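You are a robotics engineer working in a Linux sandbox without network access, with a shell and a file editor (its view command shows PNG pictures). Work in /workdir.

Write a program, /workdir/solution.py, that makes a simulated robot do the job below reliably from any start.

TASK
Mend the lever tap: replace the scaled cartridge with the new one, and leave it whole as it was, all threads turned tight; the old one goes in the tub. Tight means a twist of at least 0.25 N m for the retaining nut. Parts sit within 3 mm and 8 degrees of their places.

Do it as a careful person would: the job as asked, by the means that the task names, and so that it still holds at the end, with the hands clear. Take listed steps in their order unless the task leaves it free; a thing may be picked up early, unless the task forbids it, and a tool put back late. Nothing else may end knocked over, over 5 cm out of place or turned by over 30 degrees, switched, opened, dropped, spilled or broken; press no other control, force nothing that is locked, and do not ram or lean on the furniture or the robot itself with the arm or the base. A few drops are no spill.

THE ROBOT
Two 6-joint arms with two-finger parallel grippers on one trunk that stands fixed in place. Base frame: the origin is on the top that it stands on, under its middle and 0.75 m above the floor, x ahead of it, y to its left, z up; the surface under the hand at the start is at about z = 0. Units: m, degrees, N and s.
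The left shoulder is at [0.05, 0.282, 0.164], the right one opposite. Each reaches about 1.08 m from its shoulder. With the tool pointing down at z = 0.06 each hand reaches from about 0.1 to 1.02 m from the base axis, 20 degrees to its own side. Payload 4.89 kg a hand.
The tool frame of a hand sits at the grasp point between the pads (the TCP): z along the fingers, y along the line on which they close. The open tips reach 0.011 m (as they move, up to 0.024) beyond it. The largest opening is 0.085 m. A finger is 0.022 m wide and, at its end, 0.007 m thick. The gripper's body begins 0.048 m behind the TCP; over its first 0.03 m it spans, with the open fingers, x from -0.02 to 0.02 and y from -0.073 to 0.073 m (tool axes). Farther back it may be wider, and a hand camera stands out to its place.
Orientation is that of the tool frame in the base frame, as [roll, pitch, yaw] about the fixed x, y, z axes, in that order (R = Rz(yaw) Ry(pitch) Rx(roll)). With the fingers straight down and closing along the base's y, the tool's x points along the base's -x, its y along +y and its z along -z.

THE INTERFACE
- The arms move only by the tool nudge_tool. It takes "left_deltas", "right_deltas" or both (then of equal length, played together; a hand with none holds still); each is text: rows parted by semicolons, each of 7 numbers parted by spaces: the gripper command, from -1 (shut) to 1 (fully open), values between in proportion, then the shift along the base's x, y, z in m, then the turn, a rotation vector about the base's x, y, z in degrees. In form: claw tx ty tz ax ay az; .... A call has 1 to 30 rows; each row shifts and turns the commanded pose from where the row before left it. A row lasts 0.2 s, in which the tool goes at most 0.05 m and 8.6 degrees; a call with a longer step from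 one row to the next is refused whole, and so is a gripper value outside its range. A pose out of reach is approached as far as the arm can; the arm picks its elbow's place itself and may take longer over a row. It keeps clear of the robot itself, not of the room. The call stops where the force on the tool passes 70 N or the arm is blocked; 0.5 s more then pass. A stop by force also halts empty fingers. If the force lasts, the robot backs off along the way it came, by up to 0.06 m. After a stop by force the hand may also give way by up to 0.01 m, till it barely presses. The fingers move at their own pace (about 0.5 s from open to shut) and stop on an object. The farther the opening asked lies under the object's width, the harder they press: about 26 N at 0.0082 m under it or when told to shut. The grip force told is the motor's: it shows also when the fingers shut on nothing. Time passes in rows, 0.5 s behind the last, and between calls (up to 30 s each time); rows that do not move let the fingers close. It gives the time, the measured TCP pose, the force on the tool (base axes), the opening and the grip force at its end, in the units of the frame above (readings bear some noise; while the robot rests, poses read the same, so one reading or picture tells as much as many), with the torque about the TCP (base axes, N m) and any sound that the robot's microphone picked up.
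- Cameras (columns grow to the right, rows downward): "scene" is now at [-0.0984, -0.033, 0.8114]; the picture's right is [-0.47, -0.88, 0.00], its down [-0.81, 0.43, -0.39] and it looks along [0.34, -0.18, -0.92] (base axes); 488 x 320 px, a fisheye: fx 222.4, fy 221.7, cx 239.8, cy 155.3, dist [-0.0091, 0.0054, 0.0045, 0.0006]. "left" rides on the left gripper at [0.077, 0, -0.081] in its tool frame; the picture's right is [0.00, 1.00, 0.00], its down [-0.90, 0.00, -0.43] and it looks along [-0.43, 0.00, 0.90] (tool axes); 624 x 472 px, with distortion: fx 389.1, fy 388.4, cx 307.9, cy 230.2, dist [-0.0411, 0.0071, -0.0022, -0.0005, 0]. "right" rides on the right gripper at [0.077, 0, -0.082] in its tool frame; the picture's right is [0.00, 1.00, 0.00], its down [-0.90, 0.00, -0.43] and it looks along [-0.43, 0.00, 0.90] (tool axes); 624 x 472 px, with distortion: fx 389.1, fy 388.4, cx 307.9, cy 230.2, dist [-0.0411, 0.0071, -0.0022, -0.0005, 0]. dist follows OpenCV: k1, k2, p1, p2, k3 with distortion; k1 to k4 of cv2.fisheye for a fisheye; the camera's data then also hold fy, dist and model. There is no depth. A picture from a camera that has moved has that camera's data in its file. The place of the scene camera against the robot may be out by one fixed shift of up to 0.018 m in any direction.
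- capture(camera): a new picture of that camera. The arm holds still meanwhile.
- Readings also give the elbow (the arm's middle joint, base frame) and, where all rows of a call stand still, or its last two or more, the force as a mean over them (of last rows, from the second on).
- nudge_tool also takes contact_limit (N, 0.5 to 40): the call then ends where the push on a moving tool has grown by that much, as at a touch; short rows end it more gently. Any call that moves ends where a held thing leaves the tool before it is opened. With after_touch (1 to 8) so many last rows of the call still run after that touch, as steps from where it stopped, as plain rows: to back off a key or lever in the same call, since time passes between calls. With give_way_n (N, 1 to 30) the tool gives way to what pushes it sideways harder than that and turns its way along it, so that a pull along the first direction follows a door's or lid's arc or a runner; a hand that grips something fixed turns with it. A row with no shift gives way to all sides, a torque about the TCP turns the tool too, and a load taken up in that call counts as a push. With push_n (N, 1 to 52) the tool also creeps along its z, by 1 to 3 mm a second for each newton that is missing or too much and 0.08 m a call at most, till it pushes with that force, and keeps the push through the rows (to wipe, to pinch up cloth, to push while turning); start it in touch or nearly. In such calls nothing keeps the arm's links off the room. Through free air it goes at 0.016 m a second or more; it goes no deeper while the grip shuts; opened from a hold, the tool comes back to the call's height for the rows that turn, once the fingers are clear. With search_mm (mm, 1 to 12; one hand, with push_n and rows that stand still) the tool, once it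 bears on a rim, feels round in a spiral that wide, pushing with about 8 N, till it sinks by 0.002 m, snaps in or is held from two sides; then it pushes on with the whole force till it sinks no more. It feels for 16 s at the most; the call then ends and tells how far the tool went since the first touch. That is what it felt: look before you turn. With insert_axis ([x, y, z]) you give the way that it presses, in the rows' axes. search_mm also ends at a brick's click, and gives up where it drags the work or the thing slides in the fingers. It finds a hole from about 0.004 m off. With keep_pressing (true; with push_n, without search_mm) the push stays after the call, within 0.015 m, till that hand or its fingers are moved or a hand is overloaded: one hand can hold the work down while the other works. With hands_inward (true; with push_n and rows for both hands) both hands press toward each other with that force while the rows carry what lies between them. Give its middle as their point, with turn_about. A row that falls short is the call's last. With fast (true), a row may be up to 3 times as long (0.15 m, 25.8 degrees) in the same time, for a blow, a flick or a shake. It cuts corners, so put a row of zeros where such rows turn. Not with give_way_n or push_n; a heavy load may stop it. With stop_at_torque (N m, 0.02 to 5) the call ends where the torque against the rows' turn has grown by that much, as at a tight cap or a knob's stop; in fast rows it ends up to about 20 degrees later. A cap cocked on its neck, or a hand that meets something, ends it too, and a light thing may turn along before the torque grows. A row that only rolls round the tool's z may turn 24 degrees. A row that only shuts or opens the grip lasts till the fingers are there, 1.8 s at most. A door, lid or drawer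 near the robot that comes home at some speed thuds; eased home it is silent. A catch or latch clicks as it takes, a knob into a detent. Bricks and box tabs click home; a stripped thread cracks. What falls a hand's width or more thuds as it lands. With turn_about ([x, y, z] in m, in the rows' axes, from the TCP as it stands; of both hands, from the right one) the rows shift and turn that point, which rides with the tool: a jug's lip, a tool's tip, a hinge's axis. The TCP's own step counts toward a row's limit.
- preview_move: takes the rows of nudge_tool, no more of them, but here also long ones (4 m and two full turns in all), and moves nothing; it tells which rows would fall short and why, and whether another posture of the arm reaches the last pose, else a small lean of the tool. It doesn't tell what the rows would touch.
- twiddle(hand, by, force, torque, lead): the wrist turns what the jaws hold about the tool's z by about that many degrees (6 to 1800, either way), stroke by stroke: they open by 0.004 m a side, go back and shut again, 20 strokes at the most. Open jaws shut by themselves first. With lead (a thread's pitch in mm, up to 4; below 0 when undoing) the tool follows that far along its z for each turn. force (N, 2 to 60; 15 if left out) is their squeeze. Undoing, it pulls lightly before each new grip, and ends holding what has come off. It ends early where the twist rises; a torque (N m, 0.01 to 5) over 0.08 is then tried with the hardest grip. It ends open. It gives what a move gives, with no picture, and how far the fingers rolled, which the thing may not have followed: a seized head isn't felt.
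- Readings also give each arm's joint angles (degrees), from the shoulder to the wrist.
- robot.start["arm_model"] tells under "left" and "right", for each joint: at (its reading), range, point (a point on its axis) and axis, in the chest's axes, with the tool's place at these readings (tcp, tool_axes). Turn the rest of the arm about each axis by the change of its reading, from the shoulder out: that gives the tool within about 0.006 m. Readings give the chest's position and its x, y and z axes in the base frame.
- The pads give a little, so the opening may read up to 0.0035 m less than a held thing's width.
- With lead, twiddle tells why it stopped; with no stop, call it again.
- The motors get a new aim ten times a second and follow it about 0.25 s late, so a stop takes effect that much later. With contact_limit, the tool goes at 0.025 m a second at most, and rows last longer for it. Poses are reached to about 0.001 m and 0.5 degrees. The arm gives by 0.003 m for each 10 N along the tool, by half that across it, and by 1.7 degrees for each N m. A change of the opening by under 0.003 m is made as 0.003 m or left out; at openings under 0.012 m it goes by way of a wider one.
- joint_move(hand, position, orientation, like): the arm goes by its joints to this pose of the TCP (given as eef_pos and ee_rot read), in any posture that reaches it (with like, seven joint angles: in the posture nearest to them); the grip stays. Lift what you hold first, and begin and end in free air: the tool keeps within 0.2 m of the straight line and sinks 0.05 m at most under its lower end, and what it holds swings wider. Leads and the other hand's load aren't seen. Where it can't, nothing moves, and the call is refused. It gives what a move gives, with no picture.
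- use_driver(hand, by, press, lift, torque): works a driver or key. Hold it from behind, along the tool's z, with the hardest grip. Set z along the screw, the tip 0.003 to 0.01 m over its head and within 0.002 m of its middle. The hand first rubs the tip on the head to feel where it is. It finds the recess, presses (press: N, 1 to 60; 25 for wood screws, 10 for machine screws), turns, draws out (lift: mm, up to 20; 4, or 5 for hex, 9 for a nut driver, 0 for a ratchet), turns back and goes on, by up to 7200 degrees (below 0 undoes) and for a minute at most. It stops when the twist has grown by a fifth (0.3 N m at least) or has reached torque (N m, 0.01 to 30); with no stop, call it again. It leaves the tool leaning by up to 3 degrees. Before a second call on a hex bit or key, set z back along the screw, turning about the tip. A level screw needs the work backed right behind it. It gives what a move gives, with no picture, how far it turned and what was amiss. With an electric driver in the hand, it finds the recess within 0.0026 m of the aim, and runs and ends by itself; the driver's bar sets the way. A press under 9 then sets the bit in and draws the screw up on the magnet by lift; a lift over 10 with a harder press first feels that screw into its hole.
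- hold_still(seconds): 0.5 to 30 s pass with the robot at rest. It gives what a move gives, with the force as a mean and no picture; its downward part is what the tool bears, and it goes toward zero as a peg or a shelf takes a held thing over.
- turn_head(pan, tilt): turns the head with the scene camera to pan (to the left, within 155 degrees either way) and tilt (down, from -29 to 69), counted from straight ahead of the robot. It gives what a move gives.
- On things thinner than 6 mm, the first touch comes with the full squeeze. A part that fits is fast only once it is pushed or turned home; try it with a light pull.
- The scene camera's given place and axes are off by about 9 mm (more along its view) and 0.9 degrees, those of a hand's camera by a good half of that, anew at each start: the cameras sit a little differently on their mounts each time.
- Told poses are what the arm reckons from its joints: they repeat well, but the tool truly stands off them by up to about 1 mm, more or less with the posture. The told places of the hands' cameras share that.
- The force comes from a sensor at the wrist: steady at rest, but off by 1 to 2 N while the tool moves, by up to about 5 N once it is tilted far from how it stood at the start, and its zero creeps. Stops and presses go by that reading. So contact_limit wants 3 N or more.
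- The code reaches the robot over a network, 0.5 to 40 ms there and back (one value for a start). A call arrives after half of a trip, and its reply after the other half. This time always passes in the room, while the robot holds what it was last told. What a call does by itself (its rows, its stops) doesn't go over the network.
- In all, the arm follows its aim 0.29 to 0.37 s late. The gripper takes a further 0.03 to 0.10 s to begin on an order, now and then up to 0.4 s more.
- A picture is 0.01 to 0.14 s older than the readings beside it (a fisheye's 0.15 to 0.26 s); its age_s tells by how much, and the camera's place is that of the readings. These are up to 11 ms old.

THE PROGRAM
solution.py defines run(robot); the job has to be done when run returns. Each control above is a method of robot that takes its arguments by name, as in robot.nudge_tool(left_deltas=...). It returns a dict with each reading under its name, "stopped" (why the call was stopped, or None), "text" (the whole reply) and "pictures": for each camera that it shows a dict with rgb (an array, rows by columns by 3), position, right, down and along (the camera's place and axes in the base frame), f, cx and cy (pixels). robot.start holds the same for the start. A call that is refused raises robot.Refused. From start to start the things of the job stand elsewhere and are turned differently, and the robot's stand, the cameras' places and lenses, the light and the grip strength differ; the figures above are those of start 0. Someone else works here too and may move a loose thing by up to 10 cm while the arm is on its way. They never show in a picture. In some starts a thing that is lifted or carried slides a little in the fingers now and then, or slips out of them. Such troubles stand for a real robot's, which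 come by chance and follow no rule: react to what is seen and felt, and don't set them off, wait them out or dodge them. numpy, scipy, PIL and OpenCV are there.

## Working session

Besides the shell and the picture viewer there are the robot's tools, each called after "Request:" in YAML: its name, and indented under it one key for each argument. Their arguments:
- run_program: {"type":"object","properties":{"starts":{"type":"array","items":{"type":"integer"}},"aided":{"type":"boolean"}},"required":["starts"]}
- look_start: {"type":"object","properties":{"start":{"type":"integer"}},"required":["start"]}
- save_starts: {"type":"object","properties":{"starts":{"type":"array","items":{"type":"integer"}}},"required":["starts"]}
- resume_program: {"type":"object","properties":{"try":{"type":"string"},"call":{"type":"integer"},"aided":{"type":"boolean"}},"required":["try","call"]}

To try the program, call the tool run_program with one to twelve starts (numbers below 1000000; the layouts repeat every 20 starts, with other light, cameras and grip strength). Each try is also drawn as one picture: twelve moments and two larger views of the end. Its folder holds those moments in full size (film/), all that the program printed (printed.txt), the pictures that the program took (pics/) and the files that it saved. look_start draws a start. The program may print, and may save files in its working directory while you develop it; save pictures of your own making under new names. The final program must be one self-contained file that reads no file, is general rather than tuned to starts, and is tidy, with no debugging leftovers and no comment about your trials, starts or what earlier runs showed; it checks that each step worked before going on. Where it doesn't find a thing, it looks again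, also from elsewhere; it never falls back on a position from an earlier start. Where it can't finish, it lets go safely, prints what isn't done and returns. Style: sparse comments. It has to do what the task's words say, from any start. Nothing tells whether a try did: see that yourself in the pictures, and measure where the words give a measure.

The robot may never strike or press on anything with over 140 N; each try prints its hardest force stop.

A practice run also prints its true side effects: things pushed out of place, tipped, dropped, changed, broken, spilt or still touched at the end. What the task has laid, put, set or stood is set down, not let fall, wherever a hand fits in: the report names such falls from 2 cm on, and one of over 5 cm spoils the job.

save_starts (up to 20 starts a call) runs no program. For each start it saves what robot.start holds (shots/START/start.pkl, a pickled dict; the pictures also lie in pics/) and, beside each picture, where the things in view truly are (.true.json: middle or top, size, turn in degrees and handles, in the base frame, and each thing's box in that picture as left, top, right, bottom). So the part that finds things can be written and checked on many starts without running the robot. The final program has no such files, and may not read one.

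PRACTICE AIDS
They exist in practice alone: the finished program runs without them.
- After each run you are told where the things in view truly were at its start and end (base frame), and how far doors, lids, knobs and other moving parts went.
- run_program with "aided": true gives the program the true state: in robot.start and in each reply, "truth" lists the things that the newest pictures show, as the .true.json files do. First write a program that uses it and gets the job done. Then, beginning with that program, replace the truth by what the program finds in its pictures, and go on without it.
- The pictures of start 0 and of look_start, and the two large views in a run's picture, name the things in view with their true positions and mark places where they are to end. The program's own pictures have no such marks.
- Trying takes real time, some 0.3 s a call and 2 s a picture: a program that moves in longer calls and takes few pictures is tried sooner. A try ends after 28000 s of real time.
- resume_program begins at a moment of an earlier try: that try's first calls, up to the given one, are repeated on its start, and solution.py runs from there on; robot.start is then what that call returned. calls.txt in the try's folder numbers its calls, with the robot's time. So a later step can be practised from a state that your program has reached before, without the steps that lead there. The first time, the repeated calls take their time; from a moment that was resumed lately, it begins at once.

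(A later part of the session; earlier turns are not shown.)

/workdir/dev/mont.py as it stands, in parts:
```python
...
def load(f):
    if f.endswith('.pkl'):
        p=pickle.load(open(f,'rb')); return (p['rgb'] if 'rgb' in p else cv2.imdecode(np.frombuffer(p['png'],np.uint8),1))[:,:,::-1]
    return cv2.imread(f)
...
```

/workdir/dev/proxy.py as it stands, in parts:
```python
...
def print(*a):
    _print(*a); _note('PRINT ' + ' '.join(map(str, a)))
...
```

View /workdir/v/a.png

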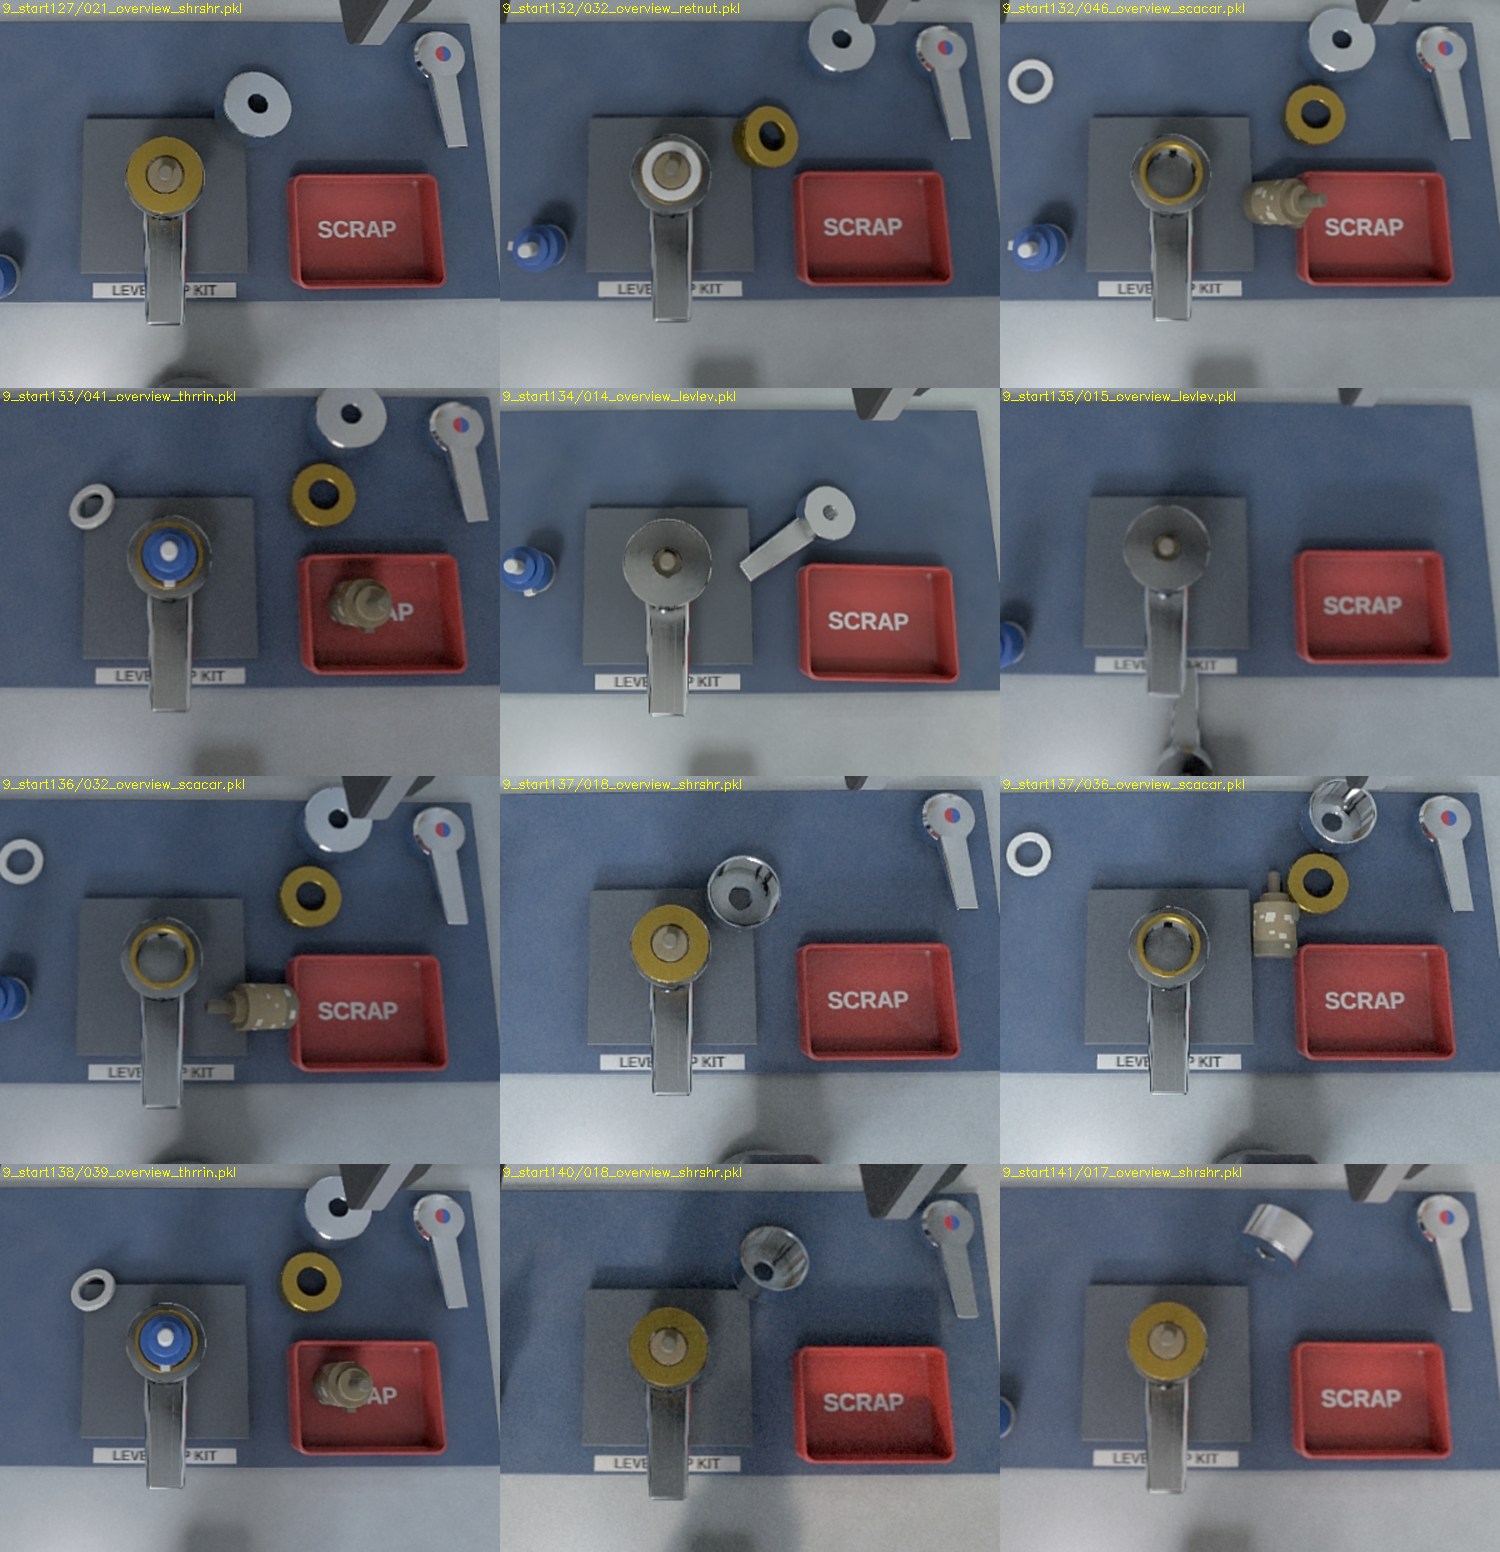

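```bash
cd /workdir && cp dev/core.py dev/core_v1.py && python - <<'E'
import pickle,numpy as np
s=pickle.load(open('shots/0/start.pkl','rb'))
m=s['arm_model']['right']
for k,v in m.items(): print(k,np.round(v,3).tolist() if not isinstance(v,str) else v)
print(s['right_eef_pos'],s['right_elbow'])
E
python -V; python -c "import scipy,numpy,cv2;print(scipy.__version__,numpy.__version__,cv2.__version__)"
ls runs/019_start137/*shr* runs/019_start134/*lev* runs/019_start138/*thr* | head -60 | xargs -n1 basename | tr '\n' ' '; ls runs/018_start120/*measure* | xargs -n1 basename
```

```text
at [17.65, -4.76, 0.0, 83.82, 79.19, 89.98, 17.6]
range [[-170.0, 170.0], [-95.0, 112.0], [0.0, 0.0], [2.0, 164.0], [-66.0, 273.0], [-170.0, 170.0], [-175.0, 175.0]]
point [[0.06, -0.42, 0.0], [0.018, -0.288, 0.0], [0.018, -0.288, 0.0], [0.024, -0.424, 0.424], [0.391, -0.307, 0.498], [0.352, -0.186, 0.498], [0.448, -0.156, 0.398]]
axis [[0.0, 0.0, 1.0], [-0.303, 0.953, 0.0], [0.0, 0.0, 0.0], [-0.303, 0.953, 0.0], [0.303, -0.953, 0.0], [-0.953, -0.303, -0.002], [0.002, 0.001, -1.0]]
Python 3.13.15
1.16.1 2.3.5 4.12.0
012_sight_on_tap_levlev.pkl 013_sight_on_tap_levlev.pkl 014_overview_levlev.pkl 015_overview_levlev.pkl 016_sight_on_tap_levlev.pkl 017_sight_on_tap_levlev.pkl 018_overview_levlev.pkl 019_overview_levlev.pkl 020_overview_levlev.pkl 021_overview_levlev.pkl 022_overview_levlev.pkl 023_sight_on_tap_levlev.pkl 024_sight_on_tap_levlev.pkl 025_overview_levlev.pkl 026_overview_levlev.pkl 027_overview_levlev.pkl 028_overview_levlev.pkl 029_overview_levlev.pkl 030_sight_on_tap_levlev.pkl 031_sight_on_tap_levlev.pkl 032_overview_levlev.pkl 033_overview_levlev.pkl 034_overview_levlev.pkl 035_overview_levlev.pkl 036_overview_levlev.pkl 037_sight_on_tap_levlev.pkl 038_sight_on_tap_levlev.pkl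 039_overview_levlev.pkl 040_overview_levlev.pkl 041_overview_levlev.pkl 016_sight_on_tap_shrshr.pkl 017_sight_on_tap_shrshr.pkl 018_overview_shrshr.pkl 019_overview_shrshr.pkl 020_sight_aside_shrshr.pkl 021_sight_aside_shrshr.pkl 022_sight_on_tap_thrrin.pkl 023_sight_on_tap_thrrin.pkl 024_overview_thrrin.pkl 025_overview_thrrin.pkl 026_sight_aside_thrrin.pkl 027_sight_aside_thrrin.pkl 037_sight_aside_thrrin.pkl 038_measure_load_thrrin.pkl 039_overview_thrrin.pkl 040_overview_thrrin.pkl 041_sight_aside_thrrin.pkl 042_sight_on_tap_thrrin.pkl 043_sight_on_tap_thrrin.pkl 044_overview_thrrin.pkl 045_sight_aside_thrrin.pkl 046_overview_thrrin.pkl 047_sight_aside_thrrin.pkl 048_overview_thrrin.pkl 049_sight_aside_thrrin.pkl 050_measure_load_thrrin.pkl 051_measure_load_thrrin.pkl 052_sight_on_tap_thrrin.pkl 053_sight_on_tap_thrrin.pkl 030_measure_load_newcar.pkl
031_measure_load_newcar.pkl
035_measure_load_thrrin.pkl
036_measure_load_thrrin.pkl
040_measure_load_retnut.pkl
041_measure_load_retnut.pkl
045_measure_load_shrshr.pkl
046_measure_load_shrshr.pkl
049_measure_load_shrshr.pkl
050_measure_load_shrshr.pkl
054_measure_load_levlev.pkl
055_measure_load_levlev.pklTraceback (most recent call last):
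  File "<stdin>", line 4, in <module>
    return _wrapfunc(a, 'round', decimals=decimals, out=out)
    return _wrapit(obj, method, *args, **kwds)
    result = getattr(arr, method)(*args, **kwds)
numpy._core._exceptions._UFuncOutputCastingError: Cannot cast ufunc 'multiply' output from dtype('float64') to dtype('bool') with casting rule 'same_kind'
```

```bash
cd /workdir && python dev/mont.py runs/019_start137/020* runs/019_start138/026* runs/018_start120/*sight_aside_thr* runs/018_start120/*sight_aside_lev* runs/018_start120/*sight_aside_shr* runs/019_start132/033* runs/019_start133/043* -c 5 -s 1.3 --crop 190 90 430 390 -g 0.7
```

```text
(no output)
```

View /workdir/v/a.png

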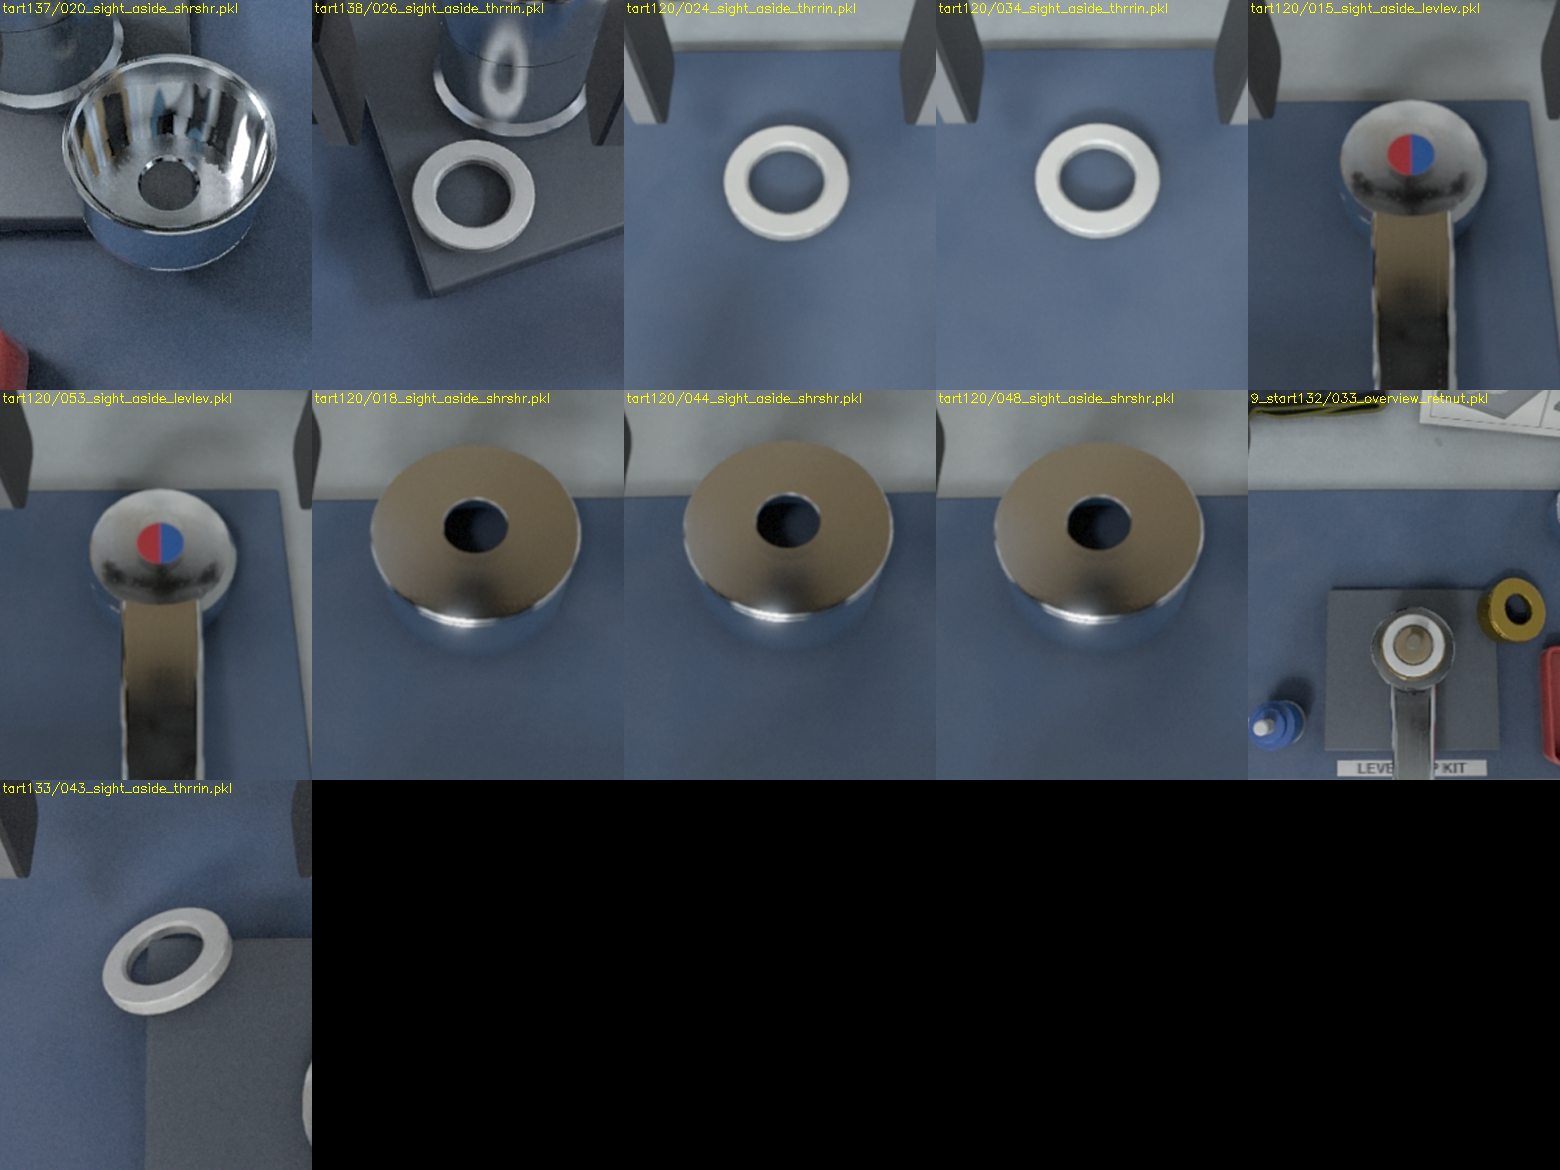

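```bash
cd /workdir && python - <<'E'
import json,glob,numpy as np
for s in range(20):
    T={}
    for f in glob.glob(f'shots/{s}/**/*.true.json',recursive=True):
        t=json.load(open(f)); t=t['things'] if isinstance(t,dict) else t
        T.update({k['name']:k for k in t})
    if 'shroud' not in T or 'leaflet' not in T: print(s,'-'); continue
    tap=np.array(T['shroud']['centre'][:2]); L=T['leaflet']; D=T.get('water dispenser')
    print(s,tap,np.round(np.array(L['centre'][:2])-tap,3),L['size'],L['yaw'],L.get('tilt'),L.get('foot_top_z'), (np.round(np.array(D['centre'][:2])-tap,3),D['size'],D['foot_top_z']) if D and s<3 else '')
E
grep -n "screw_down" runs/019_start122/log.txt | tail -22 | cut -c1-190
```

```text
0 [0.26 0.02] [ 0.307 -0.286] [0.42, 0.193, 0.265] -102.0 0 [0.0, 0.265] (array([0.33 , 0.377]), [0.282, 0.291, 0.385], [0.0, 0.385])
1 [0.26 0.02] [ 0.313 -0.302] [0.42, 0.193, 0.265] -84.0 0 [0.0, 0.265] (array([0.33 , 0.377]), [0.282, 0.291, 0.385], [0.0, 0.385])
2 [0.26 0.02] [ 0.292 -0.244] [0.42, 0.193, 0.265] -90.0 0 [0.0, 0.265] (array([0.33 , 0.377]), [0.282, 0.291, 0.385], [0.0, 0.385])
3 [0.21 0.02] [ 0.3  -0.26] [0.42, 0.193, 0.265] -90.0 0 [0.0, 0.265] 
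4 [0.26 0.02] [ 0.313 -0.243] [0.42, 0.193, 0.265] -95.0 0 [0.0, 0.265] 
5 [0.26 0.12] [ 0.299 -0.207] [0.42, 0.193, 0.265] -100.0 0 [0.0, 0.265] 
6 [0.21 0.02] [ 0.317 -0.258] [0.42, 0.193, 0.265] -88.0 0 [0.0, 0.265] 
7 [0.21 0.02] [ 0.343 -0.204] [0.42, 0.193, 0.265] -94.0 0 [0.0, 0.265] 
8 [0.26 0.02] [ 0.313 -0.278] [0.42, 0.193, 0.265] -85.0 0 [0.0, 0.265] 
9 [0.26 0.02] [ 0.287 -0.254] [0.42, 0.193, 0.265] -96.0 0 [0.0, 0.265] 
10 [0.26 0.02] [ 0.3   -0.311] [0.42, 0.193, 0.265] -100.0 0 [0.0, 0.265] 
11 [ 0.26 -0.03] [ 0.337 -0.256] [0.42, 0.193, 0.265] -86.0 0 [0.0, 0.265] 
12 [0.26 0.02] [ 0.289 -0.228] [0.42, 0.193, 0.265] -96.0 0 [0.0, 0.265] 
13 [0.26 0.02] [ 0.298 -0.223] [0.42, 0.193, 0.265] -95.0 0 [0.0, 0.265] 
14 [0.26 0.02] [ 0.323 -0.242] [0.42, 0.193, 0.265] -78.0 0 [0.0, 0.265] 
15 [0.26 0.02] [ 0.277 -0.334] [0.42, 0.193, 0.265] -91.0 0 [0.0, 0.265] 
16 [0.21 0.02] [ 0.306 -0.259] [0.42, 0.193, 0.265] -83.0 0 [0.0, 0.265] 
17 [0.21 0.07] [ 0.329 -0.239] [0.42, 0.193, 0.265] -93.0 0 [0.0, 0.265] 
18 [0.26 0.02] [ 0.283 -0.253] [0.42, 0.193, 0.265] -92.0 0 [0.0, 0.265] 
19 [0.21 0.02] [ 0.313 -0.257] [0.42, 0.193, 0.265] -87.0 0 [0.0, 0.265] 
344:310 r t=476.9 _dropping_play<roll<screw_down<put_on retnut p=258.4 19.3 107.0 y=19.4 F=0.5 1.6 -2.9 Tz=0.06 g=50.8 ey=-377  
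345:311 r t=478.8 _dropping_play<roll<screw_down<put_on retnut p=258.3 19.3 106.6 y=-10.6 F=-0.7 -0.5 -0.1 Tz=0.07 g=50.8 ey=-377  
346:312 r t=480.0 _dropping_play<roll<screw_down<put_on retnut p=258.3 19.3 106.6 y=-19.3 F=-0.7 -1.5 -0.1 Tz=-0.18 g=50.8 ey=-377 STOP stopped in row 4 (right hand): the torqu 
347:313 r t=481.9 _dropping_play<roll<screw_down<put_on retnut p=258.3 19.3 106.5 y=-21.0 F=-0.3 -1.3 3.4 Tz=0.19 g=50.8 ey=-377  
348:314 r t=482.8 _dropping_play<stay<twist<screw_down<put_on retnut p=258.3 19.3 106.5 y=-21.1 F=0.3 -0.8 2.2 Tz=0.09 g=50.8 ey=-377  
349:315 r t=483.6 _dropping_play<stay<twist<screw_down<put_on retnut p=258.3 19.3 106.5 y=-21.2 F=-0.5 -1.2 3.9 Tz=0.05 g=50.8 ey=-377  
350:316 r t=484.6 _dropping_play<roll<screw_down<put_on retnut p=258.3 19.3 106.5 y=-23.6 F=-0.2 -0.6 2.9 Tz=0.36 g=50.8 ey=-377  
351:317 r t=485.4 _dropping_play<stay<twist<screw_down<put_on retnut p=258.3 19.3 106.5 y=-23.7 F=0.4 -0.6 2.7 Tz=0.28 g=50.8 ey=-377  
352:318 r t=486.3 _dropping_play<stay<twist<screw_down<put_on retnut p=258.3 19.3 106.5 y=-23.8 F=-0.6 -1.2 4.1 Tz=0.28 g=50.8 ey=-377  
353:319 r t=487.2 _dropping_play<roll<screw_down<put_on retnut p=258.3 19.3 106.5 y=-26.6 F=0.4 -0.4 3.0 Tz=0.43 g=50.8 ey=-377  
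354:320 r t=488.1 _dropping_play<stay<twist<screw_down<put_on retnut p=258.3 19.3 106.5 y=-26.8 F=0.1 -0.5 3.2 Tz=0.33 g=50.8 ey=-377  
355:321 r t=489.0 _dropping_play<stay<twist<screw_down<put_on retnut p=258.3 19.3 106.5 y=-26.9 F=0.3 -0.4 2.6 Tz=0.30 g=50.8 ey=-377  
356:322 r t=489.9 _dropping_play<roll<screw_down<put_on retnut p=258.3 19.3 106.3 y=-29.9 F=-0.2 -0.5 3.0 Tz=0.30 g=50.4 ey=-377  
357:323 r t=490.8 _dropping_play<stay<twist<screw_down<put_on retnut p=258.3 19.3 106.3 y=-30.0 F=0.0 0.0 2.6 Tz=0.25 g=50.4 ey=-377  
358:324 r t=491.7 _dropping_play<stay<twist<screw_down<put_on retnut p=258.3 19.3 106.3 y=-30.1 F=0.0 0.2 2.0 Tz=0.18 g=50.4 ey=-376  
359:325 r t=492.6 _dropping_play<roll<screw_down<put_on retnut p=258.3 19.3 106.2 y=-32.8 F=0.1 -0.4 2.7 Tz=0.45 g=50.0 ey=-376  
360:326 r t=493.5 _dropping_play<stay<twist<screw_down<put_on retnut p=258.3 19.3 106.2 y=-32.9 F=0.5 -0.3 3.0 Tz=0.44 g=50.0 ey=-376  
361:327 r t=494.4 _dropping_play<stay<twist<screw_down<put_on retnut p=258.3 19.3 106.2 y=-33.0 F=-0.3 -1.3 4.5 Tz=0.21 g=50.0 ey=-376  
362:328 r t=495.3 _dropping_play<roll<screw_down<put_on retnut p=258.3 19.3 106.2 y=-35.5 F=-0.3 -0.5 3.4 Tz=0.59 g=50.0 ey=-376  
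363:329 r t=496.2 _dropping_play<stay<twist<screw_down<put_on retnut p=258.3 19.3 106.2 y=-35.7 F=-0.5 -1.0 3.8 Tz=0.49 g=50.0 ey=-376  
364:330 r t=497.1 _dropping_play<stay<twist<screw_down<put_on retnut p=258.3 19.3 106.2 y=-35.8 F=-0.6 -1.1 4.0 Tz=0.34 g=50.0 ey=-376  
365:331 r t=498.2 _dropping_play<stay<spread<screw_down<put_on retnut p=258.2 19.6 105.8 y=-36.3 F=0.0 -0.2 -0.2 Tz=0.02 g=68.8 ey=-376  
```

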